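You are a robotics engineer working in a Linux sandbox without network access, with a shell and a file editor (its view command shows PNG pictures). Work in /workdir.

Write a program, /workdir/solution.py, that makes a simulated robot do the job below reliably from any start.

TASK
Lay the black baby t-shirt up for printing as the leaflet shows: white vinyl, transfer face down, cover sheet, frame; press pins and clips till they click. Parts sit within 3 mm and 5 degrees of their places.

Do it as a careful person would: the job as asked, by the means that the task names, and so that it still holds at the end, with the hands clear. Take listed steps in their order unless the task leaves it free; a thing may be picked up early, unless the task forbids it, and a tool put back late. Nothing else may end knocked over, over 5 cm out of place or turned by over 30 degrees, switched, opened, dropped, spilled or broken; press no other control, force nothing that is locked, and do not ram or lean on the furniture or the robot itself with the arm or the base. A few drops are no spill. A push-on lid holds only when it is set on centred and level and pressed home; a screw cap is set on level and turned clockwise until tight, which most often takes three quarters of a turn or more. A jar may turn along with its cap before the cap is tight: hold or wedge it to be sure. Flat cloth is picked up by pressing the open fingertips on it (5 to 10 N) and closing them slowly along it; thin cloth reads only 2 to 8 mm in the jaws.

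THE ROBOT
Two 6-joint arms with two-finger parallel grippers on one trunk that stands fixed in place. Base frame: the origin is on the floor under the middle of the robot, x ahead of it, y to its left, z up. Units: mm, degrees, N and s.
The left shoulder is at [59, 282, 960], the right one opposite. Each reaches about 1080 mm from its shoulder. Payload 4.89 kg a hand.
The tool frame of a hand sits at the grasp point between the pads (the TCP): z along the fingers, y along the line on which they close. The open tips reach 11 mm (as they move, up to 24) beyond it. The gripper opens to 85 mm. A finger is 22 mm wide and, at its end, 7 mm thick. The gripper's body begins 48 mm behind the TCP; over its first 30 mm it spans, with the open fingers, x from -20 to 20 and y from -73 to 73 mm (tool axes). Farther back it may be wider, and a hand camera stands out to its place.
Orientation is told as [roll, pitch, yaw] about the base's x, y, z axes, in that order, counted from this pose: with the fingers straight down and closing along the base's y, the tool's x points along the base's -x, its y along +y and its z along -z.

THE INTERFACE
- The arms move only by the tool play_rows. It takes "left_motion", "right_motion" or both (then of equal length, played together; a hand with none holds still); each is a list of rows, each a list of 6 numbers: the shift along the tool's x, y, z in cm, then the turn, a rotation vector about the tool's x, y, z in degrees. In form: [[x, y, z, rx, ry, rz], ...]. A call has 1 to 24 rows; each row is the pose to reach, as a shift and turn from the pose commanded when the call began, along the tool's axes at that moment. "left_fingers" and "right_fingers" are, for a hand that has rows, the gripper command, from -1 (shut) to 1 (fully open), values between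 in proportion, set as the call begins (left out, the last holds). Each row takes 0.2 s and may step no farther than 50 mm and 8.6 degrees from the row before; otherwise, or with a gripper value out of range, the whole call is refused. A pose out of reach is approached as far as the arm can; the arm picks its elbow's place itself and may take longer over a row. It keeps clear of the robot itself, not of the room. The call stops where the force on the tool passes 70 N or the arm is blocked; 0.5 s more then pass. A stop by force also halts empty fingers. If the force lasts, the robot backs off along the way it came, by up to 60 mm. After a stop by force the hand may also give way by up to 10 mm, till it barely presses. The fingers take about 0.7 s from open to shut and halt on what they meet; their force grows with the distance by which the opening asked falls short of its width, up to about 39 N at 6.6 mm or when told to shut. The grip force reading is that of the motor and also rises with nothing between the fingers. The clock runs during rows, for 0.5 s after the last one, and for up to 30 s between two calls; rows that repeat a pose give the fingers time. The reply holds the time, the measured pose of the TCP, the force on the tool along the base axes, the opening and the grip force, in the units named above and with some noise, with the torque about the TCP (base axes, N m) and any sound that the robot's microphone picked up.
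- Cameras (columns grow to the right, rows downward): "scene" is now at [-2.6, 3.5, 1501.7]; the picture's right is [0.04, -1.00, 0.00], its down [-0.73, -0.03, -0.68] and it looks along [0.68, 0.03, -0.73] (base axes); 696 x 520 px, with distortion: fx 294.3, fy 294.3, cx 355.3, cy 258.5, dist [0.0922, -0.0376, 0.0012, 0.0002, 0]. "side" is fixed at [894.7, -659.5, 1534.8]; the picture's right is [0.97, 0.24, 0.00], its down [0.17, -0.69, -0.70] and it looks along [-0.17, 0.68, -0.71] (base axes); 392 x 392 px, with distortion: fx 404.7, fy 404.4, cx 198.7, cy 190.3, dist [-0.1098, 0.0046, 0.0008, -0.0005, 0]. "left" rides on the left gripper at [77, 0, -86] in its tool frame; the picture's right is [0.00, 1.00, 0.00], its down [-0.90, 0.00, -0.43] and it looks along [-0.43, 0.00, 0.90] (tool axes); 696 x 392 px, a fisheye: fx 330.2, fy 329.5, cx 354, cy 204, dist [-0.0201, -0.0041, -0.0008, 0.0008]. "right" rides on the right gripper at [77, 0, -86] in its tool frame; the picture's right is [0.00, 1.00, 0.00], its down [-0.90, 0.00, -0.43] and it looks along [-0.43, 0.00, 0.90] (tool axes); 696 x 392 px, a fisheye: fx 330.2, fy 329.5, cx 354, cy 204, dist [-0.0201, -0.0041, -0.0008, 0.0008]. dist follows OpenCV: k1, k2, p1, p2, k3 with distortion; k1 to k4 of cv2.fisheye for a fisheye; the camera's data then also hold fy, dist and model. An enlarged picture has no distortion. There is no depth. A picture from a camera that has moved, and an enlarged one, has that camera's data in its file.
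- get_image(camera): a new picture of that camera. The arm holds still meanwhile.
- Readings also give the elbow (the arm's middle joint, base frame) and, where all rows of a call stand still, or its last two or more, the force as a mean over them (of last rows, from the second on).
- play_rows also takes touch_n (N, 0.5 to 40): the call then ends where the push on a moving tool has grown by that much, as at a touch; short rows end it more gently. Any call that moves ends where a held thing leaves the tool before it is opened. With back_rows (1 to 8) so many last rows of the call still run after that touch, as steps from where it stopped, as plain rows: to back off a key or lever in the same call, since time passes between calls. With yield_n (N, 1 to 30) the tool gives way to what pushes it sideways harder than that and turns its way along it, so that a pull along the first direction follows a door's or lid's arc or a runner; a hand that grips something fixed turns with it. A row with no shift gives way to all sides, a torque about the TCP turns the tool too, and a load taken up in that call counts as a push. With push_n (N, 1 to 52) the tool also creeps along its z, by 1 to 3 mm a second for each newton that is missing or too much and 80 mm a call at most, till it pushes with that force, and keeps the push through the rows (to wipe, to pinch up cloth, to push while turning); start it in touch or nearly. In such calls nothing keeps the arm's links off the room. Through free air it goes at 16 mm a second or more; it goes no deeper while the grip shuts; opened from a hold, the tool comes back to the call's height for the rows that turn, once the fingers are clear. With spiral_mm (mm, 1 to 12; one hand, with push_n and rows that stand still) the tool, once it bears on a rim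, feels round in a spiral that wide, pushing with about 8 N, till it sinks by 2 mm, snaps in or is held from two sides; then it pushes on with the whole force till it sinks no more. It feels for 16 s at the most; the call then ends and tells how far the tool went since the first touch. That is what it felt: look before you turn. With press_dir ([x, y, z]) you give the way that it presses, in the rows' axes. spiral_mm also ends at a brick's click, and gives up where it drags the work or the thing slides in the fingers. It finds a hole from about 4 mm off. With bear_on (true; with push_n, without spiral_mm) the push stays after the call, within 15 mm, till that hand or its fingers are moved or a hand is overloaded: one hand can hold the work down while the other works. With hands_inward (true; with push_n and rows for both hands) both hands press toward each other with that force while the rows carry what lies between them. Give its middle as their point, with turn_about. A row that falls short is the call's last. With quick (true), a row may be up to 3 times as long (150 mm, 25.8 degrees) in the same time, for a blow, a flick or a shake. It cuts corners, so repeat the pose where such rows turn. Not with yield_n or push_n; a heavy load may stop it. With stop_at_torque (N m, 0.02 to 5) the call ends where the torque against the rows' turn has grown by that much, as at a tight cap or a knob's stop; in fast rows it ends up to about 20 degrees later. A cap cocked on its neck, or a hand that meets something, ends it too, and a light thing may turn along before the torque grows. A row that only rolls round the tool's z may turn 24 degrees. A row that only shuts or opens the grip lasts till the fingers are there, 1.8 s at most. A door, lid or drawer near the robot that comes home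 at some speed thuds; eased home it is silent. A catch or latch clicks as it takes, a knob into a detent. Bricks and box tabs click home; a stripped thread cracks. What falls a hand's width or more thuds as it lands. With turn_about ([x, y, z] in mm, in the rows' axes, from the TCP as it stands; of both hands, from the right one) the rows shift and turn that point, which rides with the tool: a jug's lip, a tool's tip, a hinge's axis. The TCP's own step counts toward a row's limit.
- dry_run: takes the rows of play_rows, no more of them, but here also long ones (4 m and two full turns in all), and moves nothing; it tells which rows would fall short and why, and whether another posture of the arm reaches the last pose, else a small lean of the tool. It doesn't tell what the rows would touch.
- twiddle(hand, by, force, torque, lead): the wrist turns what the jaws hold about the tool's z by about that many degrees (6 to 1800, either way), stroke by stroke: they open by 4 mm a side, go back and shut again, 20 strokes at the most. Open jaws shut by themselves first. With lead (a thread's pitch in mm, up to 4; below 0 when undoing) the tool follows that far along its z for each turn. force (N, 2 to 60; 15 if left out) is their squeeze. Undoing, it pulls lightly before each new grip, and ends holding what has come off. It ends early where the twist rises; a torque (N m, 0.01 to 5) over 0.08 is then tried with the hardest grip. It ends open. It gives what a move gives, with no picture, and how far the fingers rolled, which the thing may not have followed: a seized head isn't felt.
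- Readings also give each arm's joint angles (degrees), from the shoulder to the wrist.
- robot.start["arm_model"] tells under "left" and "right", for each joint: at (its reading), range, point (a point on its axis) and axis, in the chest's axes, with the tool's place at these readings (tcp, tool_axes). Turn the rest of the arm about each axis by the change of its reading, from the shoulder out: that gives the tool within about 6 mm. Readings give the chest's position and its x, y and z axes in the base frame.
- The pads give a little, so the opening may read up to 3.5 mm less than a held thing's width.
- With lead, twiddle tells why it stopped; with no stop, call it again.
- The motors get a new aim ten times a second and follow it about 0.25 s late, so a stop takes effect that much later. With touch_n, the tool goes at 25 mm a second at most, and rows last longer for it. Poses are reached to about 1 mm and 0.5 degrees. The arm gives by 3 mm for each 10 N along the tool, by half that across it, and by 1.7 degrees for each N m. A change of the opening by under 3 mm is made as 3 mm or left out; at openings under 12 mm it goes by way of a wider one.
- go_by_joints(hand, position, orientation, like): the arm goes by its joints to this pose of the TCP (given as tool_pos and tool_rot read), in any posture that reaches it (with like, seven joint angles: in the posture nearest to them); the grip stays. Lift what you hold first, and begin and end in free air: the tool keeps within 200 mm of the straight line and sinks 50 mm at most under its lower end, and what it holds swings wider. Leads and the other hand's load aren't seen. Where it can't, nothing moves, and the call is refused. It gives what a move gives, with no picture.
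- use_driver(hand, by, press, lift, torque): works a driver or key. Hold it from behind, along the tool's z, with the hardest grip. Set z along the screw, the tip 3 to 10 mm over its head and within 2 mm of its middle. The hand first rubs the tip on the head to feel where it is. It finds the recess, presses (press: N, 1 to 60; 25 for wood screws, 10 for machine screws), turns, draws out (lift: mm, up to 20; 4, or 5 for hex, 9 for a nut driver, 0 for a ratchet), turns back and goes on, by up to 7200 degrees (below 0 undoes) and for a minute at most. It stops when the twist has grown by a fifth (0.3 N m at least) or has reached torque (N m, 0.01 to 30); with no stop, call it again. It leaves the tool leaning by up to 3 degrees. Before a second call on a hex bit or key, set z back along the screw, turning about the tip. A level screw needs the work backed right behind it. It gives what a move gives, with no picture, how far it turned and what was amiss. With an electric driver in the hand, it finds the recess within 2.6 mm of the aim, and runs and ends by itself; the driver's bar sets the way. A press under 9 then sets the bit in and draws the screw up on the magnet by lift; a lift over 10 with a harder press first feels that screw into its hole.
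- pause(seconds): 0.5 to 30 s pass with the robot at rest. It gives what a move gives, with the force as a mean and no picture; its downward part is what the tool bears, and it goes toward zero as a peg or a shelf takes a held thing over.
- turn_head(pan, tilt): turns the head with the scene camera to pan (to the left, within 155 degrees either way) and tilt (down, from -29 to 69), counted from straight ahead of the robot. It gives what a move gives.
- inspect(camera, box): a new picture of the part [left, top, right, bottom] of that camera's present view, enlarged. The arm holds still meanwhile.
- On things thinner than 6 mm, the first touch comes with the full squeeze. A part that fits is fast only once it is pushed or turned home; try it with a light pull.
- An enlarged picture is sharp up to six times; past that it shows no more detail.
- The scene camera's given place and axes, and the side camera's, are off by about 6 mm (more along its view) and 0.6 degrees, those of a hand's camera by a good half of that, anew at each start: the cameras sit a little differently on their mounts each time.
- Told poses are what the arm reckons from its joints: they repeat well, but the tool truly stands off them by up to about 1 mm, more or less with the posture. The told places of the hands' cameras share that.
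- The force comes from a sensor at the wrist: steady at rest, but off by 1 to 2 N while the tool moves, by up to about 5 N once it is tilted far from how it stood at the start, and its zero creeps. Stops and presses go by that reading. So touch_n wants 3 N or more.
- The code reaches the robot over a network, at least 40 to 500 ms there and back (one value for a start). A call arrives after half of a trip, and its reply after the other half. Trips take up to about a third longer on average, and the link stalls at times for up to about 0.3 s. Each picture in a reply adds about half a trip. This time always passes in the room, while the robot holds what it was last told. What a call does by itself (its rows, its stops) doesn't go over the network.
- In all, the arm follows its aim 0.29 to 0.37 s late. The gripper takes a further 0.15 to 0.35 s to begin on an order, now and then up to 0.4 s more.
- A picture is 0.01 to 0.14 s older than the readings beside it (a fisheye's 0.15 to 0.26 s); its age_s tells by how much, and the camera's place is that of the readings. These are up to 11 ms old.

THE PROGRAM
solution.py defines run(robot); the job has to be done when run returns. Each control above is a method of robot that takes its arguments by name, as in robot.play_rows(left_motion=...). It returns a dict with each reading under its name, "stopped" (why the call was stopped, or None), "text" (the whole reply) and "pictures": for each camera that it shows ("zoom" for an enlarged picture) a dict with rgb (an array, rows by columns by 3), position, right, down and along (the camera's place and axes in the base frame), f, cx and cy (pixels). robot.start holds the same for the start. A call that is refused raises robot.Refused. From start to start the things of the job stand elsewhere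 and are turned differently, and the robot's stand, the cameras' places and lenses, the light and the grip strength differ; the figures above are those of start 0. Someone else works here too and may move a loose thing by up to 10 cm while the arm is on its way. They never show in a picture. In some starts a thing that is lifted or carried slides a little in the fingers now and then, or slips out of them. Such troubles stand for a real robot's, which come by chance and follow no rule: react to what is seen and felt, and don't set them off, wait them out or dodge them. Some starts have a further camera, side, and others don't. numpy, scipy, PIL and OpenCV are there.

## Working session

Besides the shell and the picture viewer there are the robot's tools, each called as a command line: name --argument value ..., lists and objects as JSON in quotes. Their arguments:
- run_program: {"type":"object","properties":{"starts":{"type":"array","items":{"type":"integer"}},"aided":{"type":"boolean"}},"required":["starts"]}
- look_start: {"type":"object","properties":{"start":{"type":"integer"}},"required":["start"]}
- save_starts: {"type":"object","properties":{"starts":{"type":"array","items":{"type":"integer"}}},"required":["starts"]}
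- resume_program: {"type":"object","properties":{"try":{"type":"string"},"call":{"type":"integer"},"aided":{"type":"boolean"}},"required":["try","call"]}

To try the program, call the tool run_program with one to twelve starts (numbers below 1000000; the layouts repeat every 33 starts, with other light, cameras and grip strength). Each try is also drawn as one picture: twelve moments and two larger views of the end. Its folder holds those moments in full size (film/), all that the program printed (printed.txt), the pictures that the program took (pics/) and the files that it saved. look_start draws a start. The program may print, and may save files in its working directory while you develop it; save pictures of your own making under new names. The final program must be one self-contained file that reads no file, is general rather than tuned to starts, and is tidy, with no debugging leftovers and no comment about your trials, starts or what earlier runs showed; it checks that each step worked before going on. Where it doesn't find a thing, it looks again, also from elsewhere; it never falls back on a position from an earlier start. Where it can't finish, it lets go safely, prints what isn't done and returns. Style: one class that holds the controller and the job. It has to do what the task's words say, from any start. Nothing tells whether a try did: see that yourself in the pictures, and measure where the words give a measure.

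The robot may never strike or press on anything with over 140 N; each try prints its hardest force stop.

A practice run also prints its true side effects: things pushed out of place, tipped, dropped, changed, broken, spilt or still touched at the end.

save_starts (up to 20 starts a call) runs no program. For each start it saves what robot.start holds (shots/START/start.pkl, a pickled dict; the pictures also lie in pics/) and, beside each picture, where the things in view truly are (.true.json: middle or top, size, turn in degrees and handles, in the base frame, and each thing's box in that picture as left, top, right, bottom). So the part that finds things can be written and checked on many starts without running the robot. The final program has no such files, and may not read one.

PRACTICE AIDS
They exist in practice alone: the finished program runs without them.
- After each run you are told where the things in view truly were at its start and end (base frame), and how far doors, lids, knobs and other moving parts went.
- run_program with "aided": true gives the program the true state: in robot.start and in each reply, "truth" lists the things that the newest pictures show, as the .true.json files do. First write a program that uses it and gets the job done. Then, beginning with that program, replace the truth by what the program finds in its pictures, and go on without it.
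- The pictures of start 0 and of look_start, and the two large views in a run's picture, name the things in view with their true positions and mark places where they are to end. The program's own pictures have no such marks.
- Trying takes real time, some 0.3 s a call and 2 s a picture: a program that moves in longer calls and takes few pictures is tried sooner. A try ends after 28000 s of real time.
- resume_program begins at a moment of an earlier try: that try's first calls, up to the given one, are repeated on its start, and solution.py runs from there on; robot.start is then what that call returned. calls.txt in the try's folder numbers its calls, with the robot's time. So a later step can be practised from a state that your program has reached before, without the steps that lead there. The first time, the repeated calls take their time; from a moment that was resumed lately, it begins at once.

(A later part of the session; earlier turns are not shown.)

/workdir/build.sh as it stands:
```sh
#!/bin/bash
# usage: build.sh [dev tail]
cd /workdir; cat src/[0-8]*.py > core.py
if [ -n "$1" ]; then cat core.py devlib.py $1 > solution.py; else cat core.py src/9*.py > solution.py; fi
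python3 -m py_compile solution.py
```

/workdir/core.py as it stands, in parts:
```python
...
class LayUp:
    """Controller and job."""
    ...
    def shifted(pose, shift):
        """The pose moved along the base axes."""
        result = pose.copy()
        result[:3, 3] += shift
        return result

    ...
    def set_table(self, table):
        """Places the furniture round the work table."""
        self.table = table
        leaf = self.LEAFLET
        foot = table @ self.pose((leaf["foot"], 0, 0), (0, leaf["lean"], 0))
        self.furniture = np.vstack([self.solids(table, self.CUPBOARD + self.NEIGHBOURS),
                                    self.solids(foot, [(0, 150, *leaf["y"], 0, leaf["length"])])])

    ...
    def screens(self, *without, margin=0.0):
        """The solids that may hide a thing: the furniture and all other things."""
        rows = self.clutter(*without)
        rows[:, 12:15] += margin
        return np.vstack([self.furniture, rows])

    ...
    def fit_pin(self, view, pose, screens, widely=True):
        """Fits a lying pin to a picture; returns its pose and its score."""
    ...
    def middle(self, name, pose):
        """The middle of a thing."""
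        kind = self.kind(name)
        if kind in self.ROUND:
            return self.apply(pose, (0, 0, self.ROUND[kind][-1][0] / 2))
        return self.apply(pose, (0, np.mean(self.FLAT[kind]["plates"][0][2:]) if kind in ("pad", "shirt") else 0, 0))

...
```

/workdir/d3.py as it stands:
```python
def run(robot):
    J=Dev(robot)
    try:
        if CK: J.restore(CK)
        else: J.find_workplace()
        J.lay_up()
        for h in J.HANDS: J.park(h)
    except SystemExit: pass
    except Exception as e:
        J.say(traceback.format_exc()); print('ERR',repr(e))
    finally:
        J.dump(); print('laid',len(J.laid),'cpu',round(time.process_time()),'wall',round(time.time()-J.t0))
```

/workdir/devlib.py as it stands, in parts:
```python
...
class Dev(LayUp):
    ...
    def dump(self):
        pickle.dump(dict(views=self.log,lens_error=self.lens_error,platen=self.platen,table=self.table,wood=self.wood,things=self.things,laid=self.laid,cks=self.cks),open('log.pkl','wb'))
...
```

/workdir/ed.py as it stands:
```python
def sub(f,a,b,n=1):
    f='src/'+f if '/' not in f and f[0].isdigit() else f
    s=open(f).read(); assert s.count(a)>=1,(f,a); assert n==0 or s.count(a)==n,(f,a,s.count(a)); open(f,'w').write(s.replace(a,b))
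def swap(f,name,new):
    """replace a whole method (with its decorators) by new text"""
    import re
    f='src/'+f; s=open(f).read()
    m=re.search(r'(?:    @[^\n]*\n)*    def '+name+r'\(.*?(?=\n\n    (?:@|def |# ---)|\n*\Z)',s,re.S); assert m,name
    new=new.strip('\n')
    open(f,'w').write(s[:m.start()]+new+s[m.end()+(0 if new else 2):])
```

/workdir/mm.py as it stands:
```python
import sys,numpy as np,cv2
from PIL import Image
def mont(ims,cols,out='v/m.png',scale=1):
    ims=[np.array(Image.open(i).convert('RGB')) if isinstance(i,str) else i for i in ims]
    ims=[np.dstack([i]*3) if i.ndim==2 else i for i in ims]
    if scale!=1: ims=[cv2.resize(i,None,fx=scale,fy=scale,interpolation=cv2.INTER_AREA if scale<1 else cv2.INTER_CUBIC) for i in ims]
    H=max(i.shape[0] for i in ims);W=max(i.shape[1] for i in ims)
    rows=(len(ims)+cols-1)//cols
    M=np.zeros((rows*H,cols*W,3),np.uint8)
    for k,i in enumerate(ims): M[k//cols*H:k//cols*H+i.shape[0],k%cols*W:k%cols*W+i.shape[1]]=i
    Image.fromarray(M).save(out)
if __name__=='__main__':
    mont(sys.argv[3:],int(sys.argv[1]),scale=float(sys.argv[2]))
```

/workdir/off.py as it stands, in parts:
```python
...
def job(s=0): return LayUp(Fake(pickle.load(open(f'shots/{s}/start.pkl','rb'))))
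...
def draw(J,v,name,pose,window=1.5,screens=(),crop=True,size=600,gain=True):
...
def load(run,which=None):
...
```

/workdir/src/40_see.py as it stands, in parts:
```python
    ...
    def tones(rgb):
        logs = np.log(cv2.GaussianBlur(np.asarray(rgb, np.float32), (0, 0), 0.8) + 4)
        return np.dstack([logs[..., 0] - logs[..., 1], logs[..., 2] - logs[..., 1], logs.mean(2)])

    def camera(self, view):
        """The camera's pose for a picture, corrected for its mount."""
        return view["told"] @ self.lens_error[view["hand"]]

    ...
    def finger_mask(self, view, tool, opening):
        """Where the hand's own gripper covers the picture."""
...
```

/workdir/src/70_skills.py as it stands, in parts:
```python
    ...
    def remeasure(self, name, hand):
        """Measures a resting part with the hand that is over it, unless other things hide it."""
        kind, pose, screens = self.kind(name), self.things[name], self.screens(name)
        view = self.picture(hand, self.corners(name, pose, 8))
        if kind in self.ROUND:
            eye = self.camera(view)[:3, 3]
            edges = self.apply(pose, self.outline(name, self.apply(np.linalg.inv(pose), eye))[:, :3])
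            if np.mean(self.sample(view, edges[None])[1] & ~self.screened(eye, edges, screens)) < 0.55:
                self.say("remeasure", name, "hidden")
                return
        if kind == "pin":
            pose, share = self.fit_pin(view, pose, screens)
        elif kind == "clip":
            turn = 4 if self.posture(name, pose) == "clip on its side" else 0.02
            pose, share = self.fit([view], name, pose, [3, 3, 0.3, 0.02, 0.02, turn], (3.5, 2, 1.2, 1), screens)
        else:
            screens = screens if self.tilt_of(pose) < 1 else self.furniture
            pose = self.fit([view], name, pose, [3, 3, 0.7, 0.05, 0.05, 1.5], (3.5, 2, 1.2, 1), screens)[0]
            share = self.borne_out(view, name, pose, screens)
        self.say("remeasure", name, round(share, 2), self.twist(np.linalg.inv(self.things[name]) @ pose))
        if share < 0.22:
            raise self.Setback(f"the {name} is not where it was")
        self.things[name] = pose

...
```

```bash
cd /workdir; cat > t16.py <<'EOF'
from off import *
import glob,os,sys
ims=[]
for run in sorted(glob.glob('runs/03[1-5]_*')):
    run=os.path.basename(run)
    if not os.path.exists(f'runs/{run}/log.pkl'): continue
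    L=pickle.load(open(f'runs/{run}/log.pkl','rb'))
    J=job(0); J.lens_error.update(L['lens_error']); J.platen=L['platen']; J.wood=L['wood']; J.set_table(L['table'])
    for v in L['views']:
        if 'remeasure' not in v['tag']: continue
        tool=v['tool'][:3,3]; names=[n for n in v['things'] if n.startswith('pin') and n not in v['laid'] and np.linalg.norm((J.middle(n,v['things'][n])-tool)[:2])<40]
        ts=[t for t in v['truth'] if t['name']=='register pin']
        if not names or not ts or v['opening']>60: continue
        name=min(names,key=lambda n:np.linalg.norm((J.middle(n,v['things'][n])-tool)[:2])); pose=v['things'][name]
        t=min(ts,key=lambda t:np.linalg.norm(t['centre']-J.middle(name,pose)))
        if np.linalg.norm(t['centre']-J.middle(name,pose))>8: continue
        pickle.dump((run,name,v,t,J.lens_error,J.platen,J.wood,J.table),open(f'/tmp/rp_{run}_{v["n"]}.pkl','wb'))
EOF
python3 t16.py; ls /tmp/rp_* | wc -l
cat > t17.py <<'EOF'
from off import *
import glob
rows=[];ims=[]
for f in sorted(glob.glob('/tmp/rp_*')):
    run,name,v,t,le,pl,wood,table=pickle.load(open(f,'rb'))
    J=job(0); J.lens_error.update(le); J.platen=pl; J.wood=wood; J.set_table(table); J.things=dict(v['things']); J.laid=v['laid']
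    v['rgb']=cv2.imdecode(v.pop('jpg'),1); v['tones']=LayUp.tones(v['rgb']); v['fingers']=J.finger_mask(v,v['tool'],v['opening'])
    pose=J.things[name]; p,s=J.fit_pin(v,pose,J.screens(name))
    ax=pose[:3,2]*[1,1,0]; sd=np.cross([0,0,1],ax)
    e0=t['centre']-J.middle(name,pose); e1=t['centre']-J.middle(name,p)
    rows.append((e0@ax,e1@ax,e0@sd,e1@sd))
    if abs(e1@ax)>1.6 or abs(e0@ax)>2.2:
        print(run,v['n'],np.round(rows[-1],1),round(s,2))
        if abs(e1@ax)>1.6: ims+=[draw(J,v,name,pose,size=330),draw(J,v,name,p,size=330)]
R=np.array(rows); print(len(R),R.std(0),np.abs(R).max(0))
ims=ims[:16]; ims+=[0*ims[0]]*(-len(ims)%4)
cv2.imwrite('v/m.png',np.vstack([np.hstack(ims[i:i+4]) for i in range(0,len(ims),4)])[...,::-1])
EOF
python3 t17.py
```

```text
103
031_start43 131 [-0.9 -2.  -0.1 -0.1] 0.37
031_start46 172 [-0.4 -2.1  0.3 -0.2] 0.41
032_start51 108 [-0.6 -2.4 -1.  -0.5] 0.56
032_start51 160 [ 0.1 -3.   0.1  0.3] 0.54
032_start67 150 [ 5.4  2.   2.5 -0.7] 0.35
032_start70 219 [-0.2 -3.  -0.4  0.1] 0.54
032_start70 240 [-0.1 -2.2 -1.4 -0.1] 0.5
033_start73 86 [ 0.1 -3.1 -2.4  0.4] 0.38
034_start81 129 [-0.7  1.9  0.3 -0. ] 0.59
034_start81 150 [-0.2  2.1 -1.7 -0.7] 0.61
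034_start81 273 [-0.   2.1  0.3  0.6] 0.47
034_start83 123 [-0.2 -3.3 -0.2 -0.4] 0.55
035_start101 123 [ 0.6  2.   0.  -0.3] 0.49
035_start103 131 [1.  2.1 0.4 0.9] 0.56
035_start107 136 [ 0.3 -4.1 -0.1  0.2] 0.45
035_start108 105 [ 0.1 -1.7 -0.7  1. ] 0.46
035_start84 125 [ 0.2 -2.3 -0.3  0. ] 0.58
035_start99 127 [ 0.4 -2.   0.3  0.5] 0.47
103 [0.74 1.2  1.01 0.53] [5.45 4.12 3.1  1.73]
```

View /workdir/v/m.png

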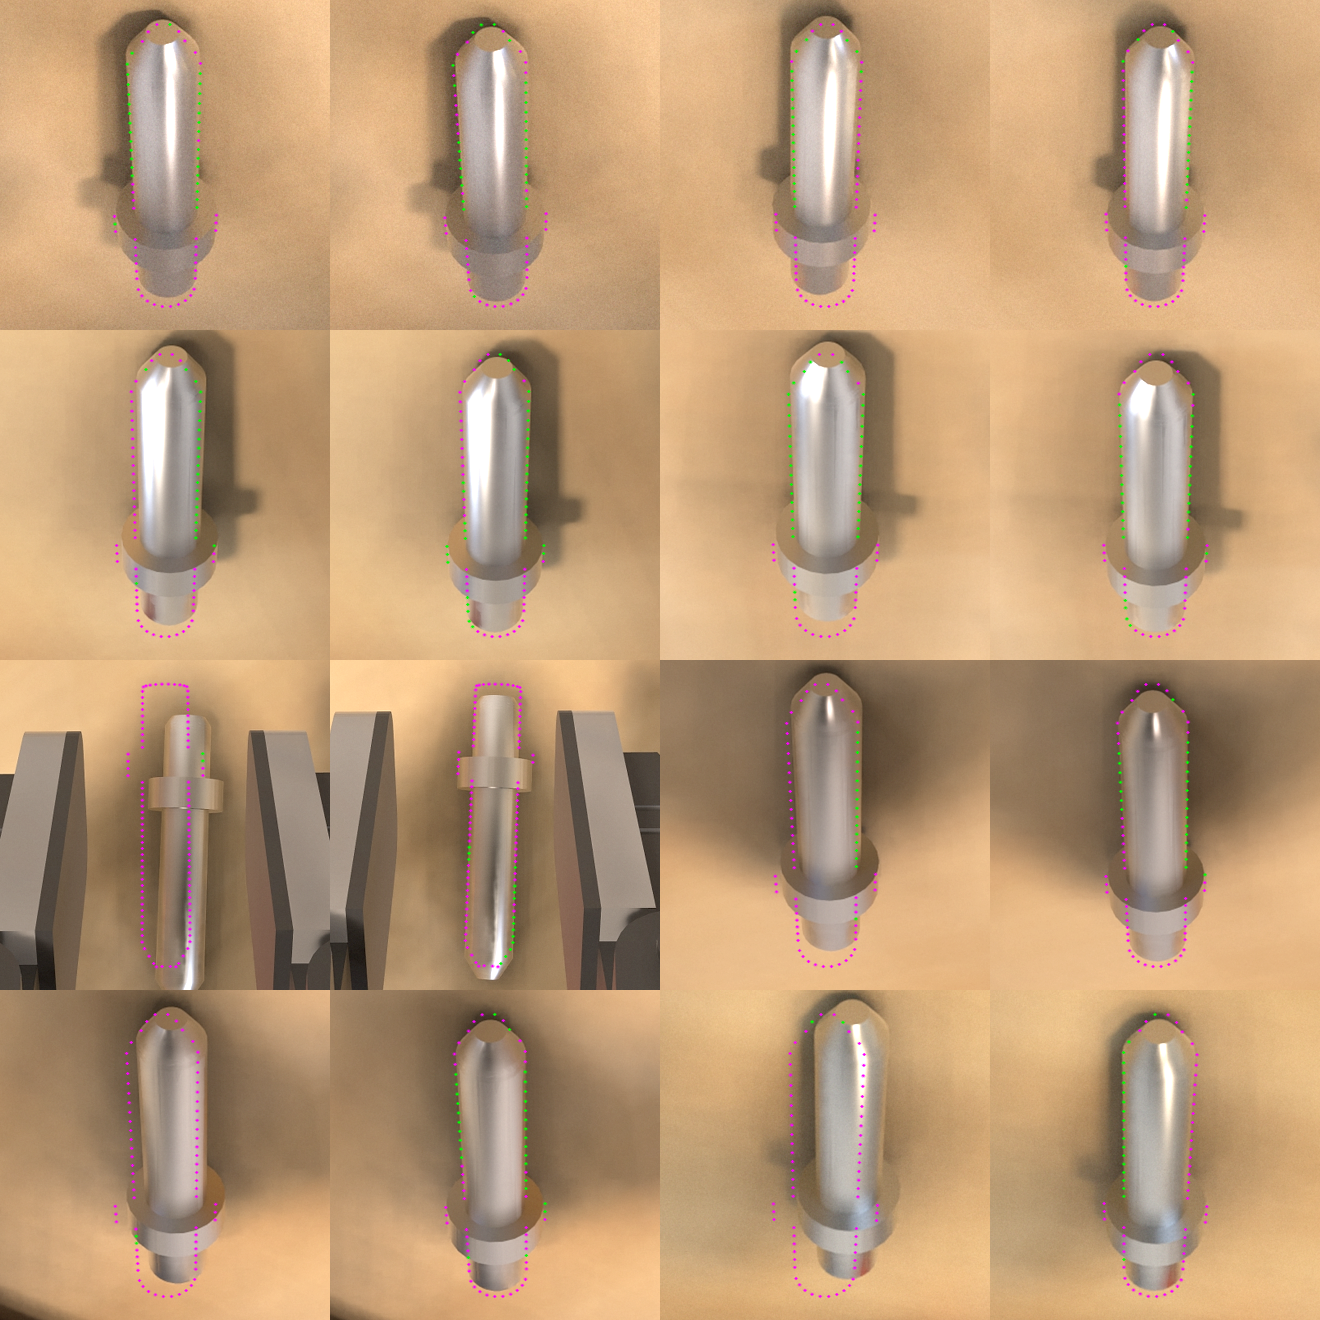

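```bash
cd /workdir; cat > e1.py <<'EOF'
from ed import *
K='70_skills.py'
sub(K,'''        if kind in self.ROUND:
            eye = self.camera(view)[:3, 3]
''','''        eye = self.camera(view)[:3, 3]
        if kind in self.ROUND:
''')
sub(K,'''            pose, share = self.fit_pin(view, pose, screens)
''','''            fitted, share = self.fit_pin(view, pose, screens)
            # The more a pin is seen from its end, the less the picture tells of its place lengthwise.
            axis, sight = pose[:3, 2], eye - self.middle(name, pose)
            unsure = (fitted[:3, 3] - pose[:3, 3]) @ axis * (sight @ axis) ** 2 / (sight @ sight)
            pose = self.shifted(fitted, -unsure * axis * (1, 1, 0))
''')
EOF
python3 e1.py; ./build.sh d3.py; python3 - <<'EOF'
s=open('/workdir/t17.py').read()
s=s.replace("p,s=J.fit_pin(v,pose,J.screens(name))","J.picture=lambda *a:v; J.say=lambda *a:None; s=0\n    try: J.remeasure(name,v['hand'])\n    except J.Setback: print('setback',run)\n    p=J.things[name]")
open('/workdir/t17.py','w').write(s)
EOF
python3 t17.py
```

```text
032_start67 150 [ 5.4  2.   2.5 -0.7] 0
034_start81 129 [-0.7  1.9  0.3 -0. ] 0
034_start81 150 [-0.2  2.1 -1.7 -0.7] 0
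034_start81 273 [-0.   2.1  0.3  0.6] 0
035_start103 131 [1.  1.8 0.4 0.9] 0
103 [0.74 0.8  1.01 0.54] [5.45 2.15 3.1  1.73]
```

```bash
cd /workdir; python3 strip.py solution.py; python3 -m py_compile solution.py; grep -n "print(\|open(\|pickle\|truth\|import " solution.py; grep -n "#" solution.py | cut -c1-140; cp solution.py final_v1.py; rm -rf src_bak5; cp -r src src_bak5
```

```text
unused members []
undefined members []
undefined in look {'HANDS'}
undefined in lying_grip {'PIN_LENGTH'}
no doc ['__init__', 'level', 'apply', 'raised', 'yaw_of', 'tilt_of', 'rod', 'kind', 'opening', 'force', 'set_fingers', 'tones', 'grown']
2236 lines
7:import collections
8:import contextlib
9:import functools
10:import itertools
11:import re
13:import cv2
14:import numpy as np
15:from scipy.spatial import cKDTree
16:from scipy.spatial.transform import Rotation
2217:                print(f"Looking again, since {setback}.")
2225:            print("The shirt is laid up; pins and clips have clicked home.")
2227:            print(f"Not done: {', '.join(self.loose()) or 'the last look'} ({type(trouble).__name__}: {trouble}).")
22:    # ---- The robot.
31:    # ---- The workplace: boxes (x0, x1, y0, y1, z0, z1) about the middle of the work table's top.
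41:    # ---- The platen and the parts.
49:    # plates: (x0, x1, y0, y1); holes: (x, y, r); tabs: (x, y, turn, width, gauge, top); seat: over the platen.
65:    PAD_SQUASH = 0.165  # by this share the soft pad shortens between the fingers
69:    # Round parts, as (height, radius) from the lower end.
76:    MARGINS = (1.2, 0.2)  # the room that the fingers are given: as a rule, and where nothing else will do
78:    # A hold: the tool's pose in the thing's frame, the opening to come with and the width held.
80:    # A move: "lay" a part in its place, "shift" it on the table or "drag" it; out clears the platen first.
82:    # Tones are log(red / green), log(blue / green) and log brightness; COLOURS are less the table's.
115:    # ------------------------------------------------------------------ poses
191:    # ------------------------------------------------------------------ the robot's body and the room
364:    # ------------------------------------------------------------------ moving
549:    # ------------------------------------------------------------------ pictures
865:    # ------------------------------------------------------------------ finding the workplace
1012:    # ------------------------------------------------------------------ finding the parts
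1354:    # ------------------------------------------------------------------ planning
1762:    # ------------------------------------------------------------------ measuring a part
1829:            # The more a pin is seen from its end, the less the picture tells of its place lengthwise.
1871:    # ------------------------------------------------------------------ taking and carrying
1986:    # ------------------------------------------------------------------ laying and pressing home
2009:            # Squeezed, the pad's near edge stands out farther than its corner marks allow.
2119:    # ------------------------------------------------------------------ the job
```

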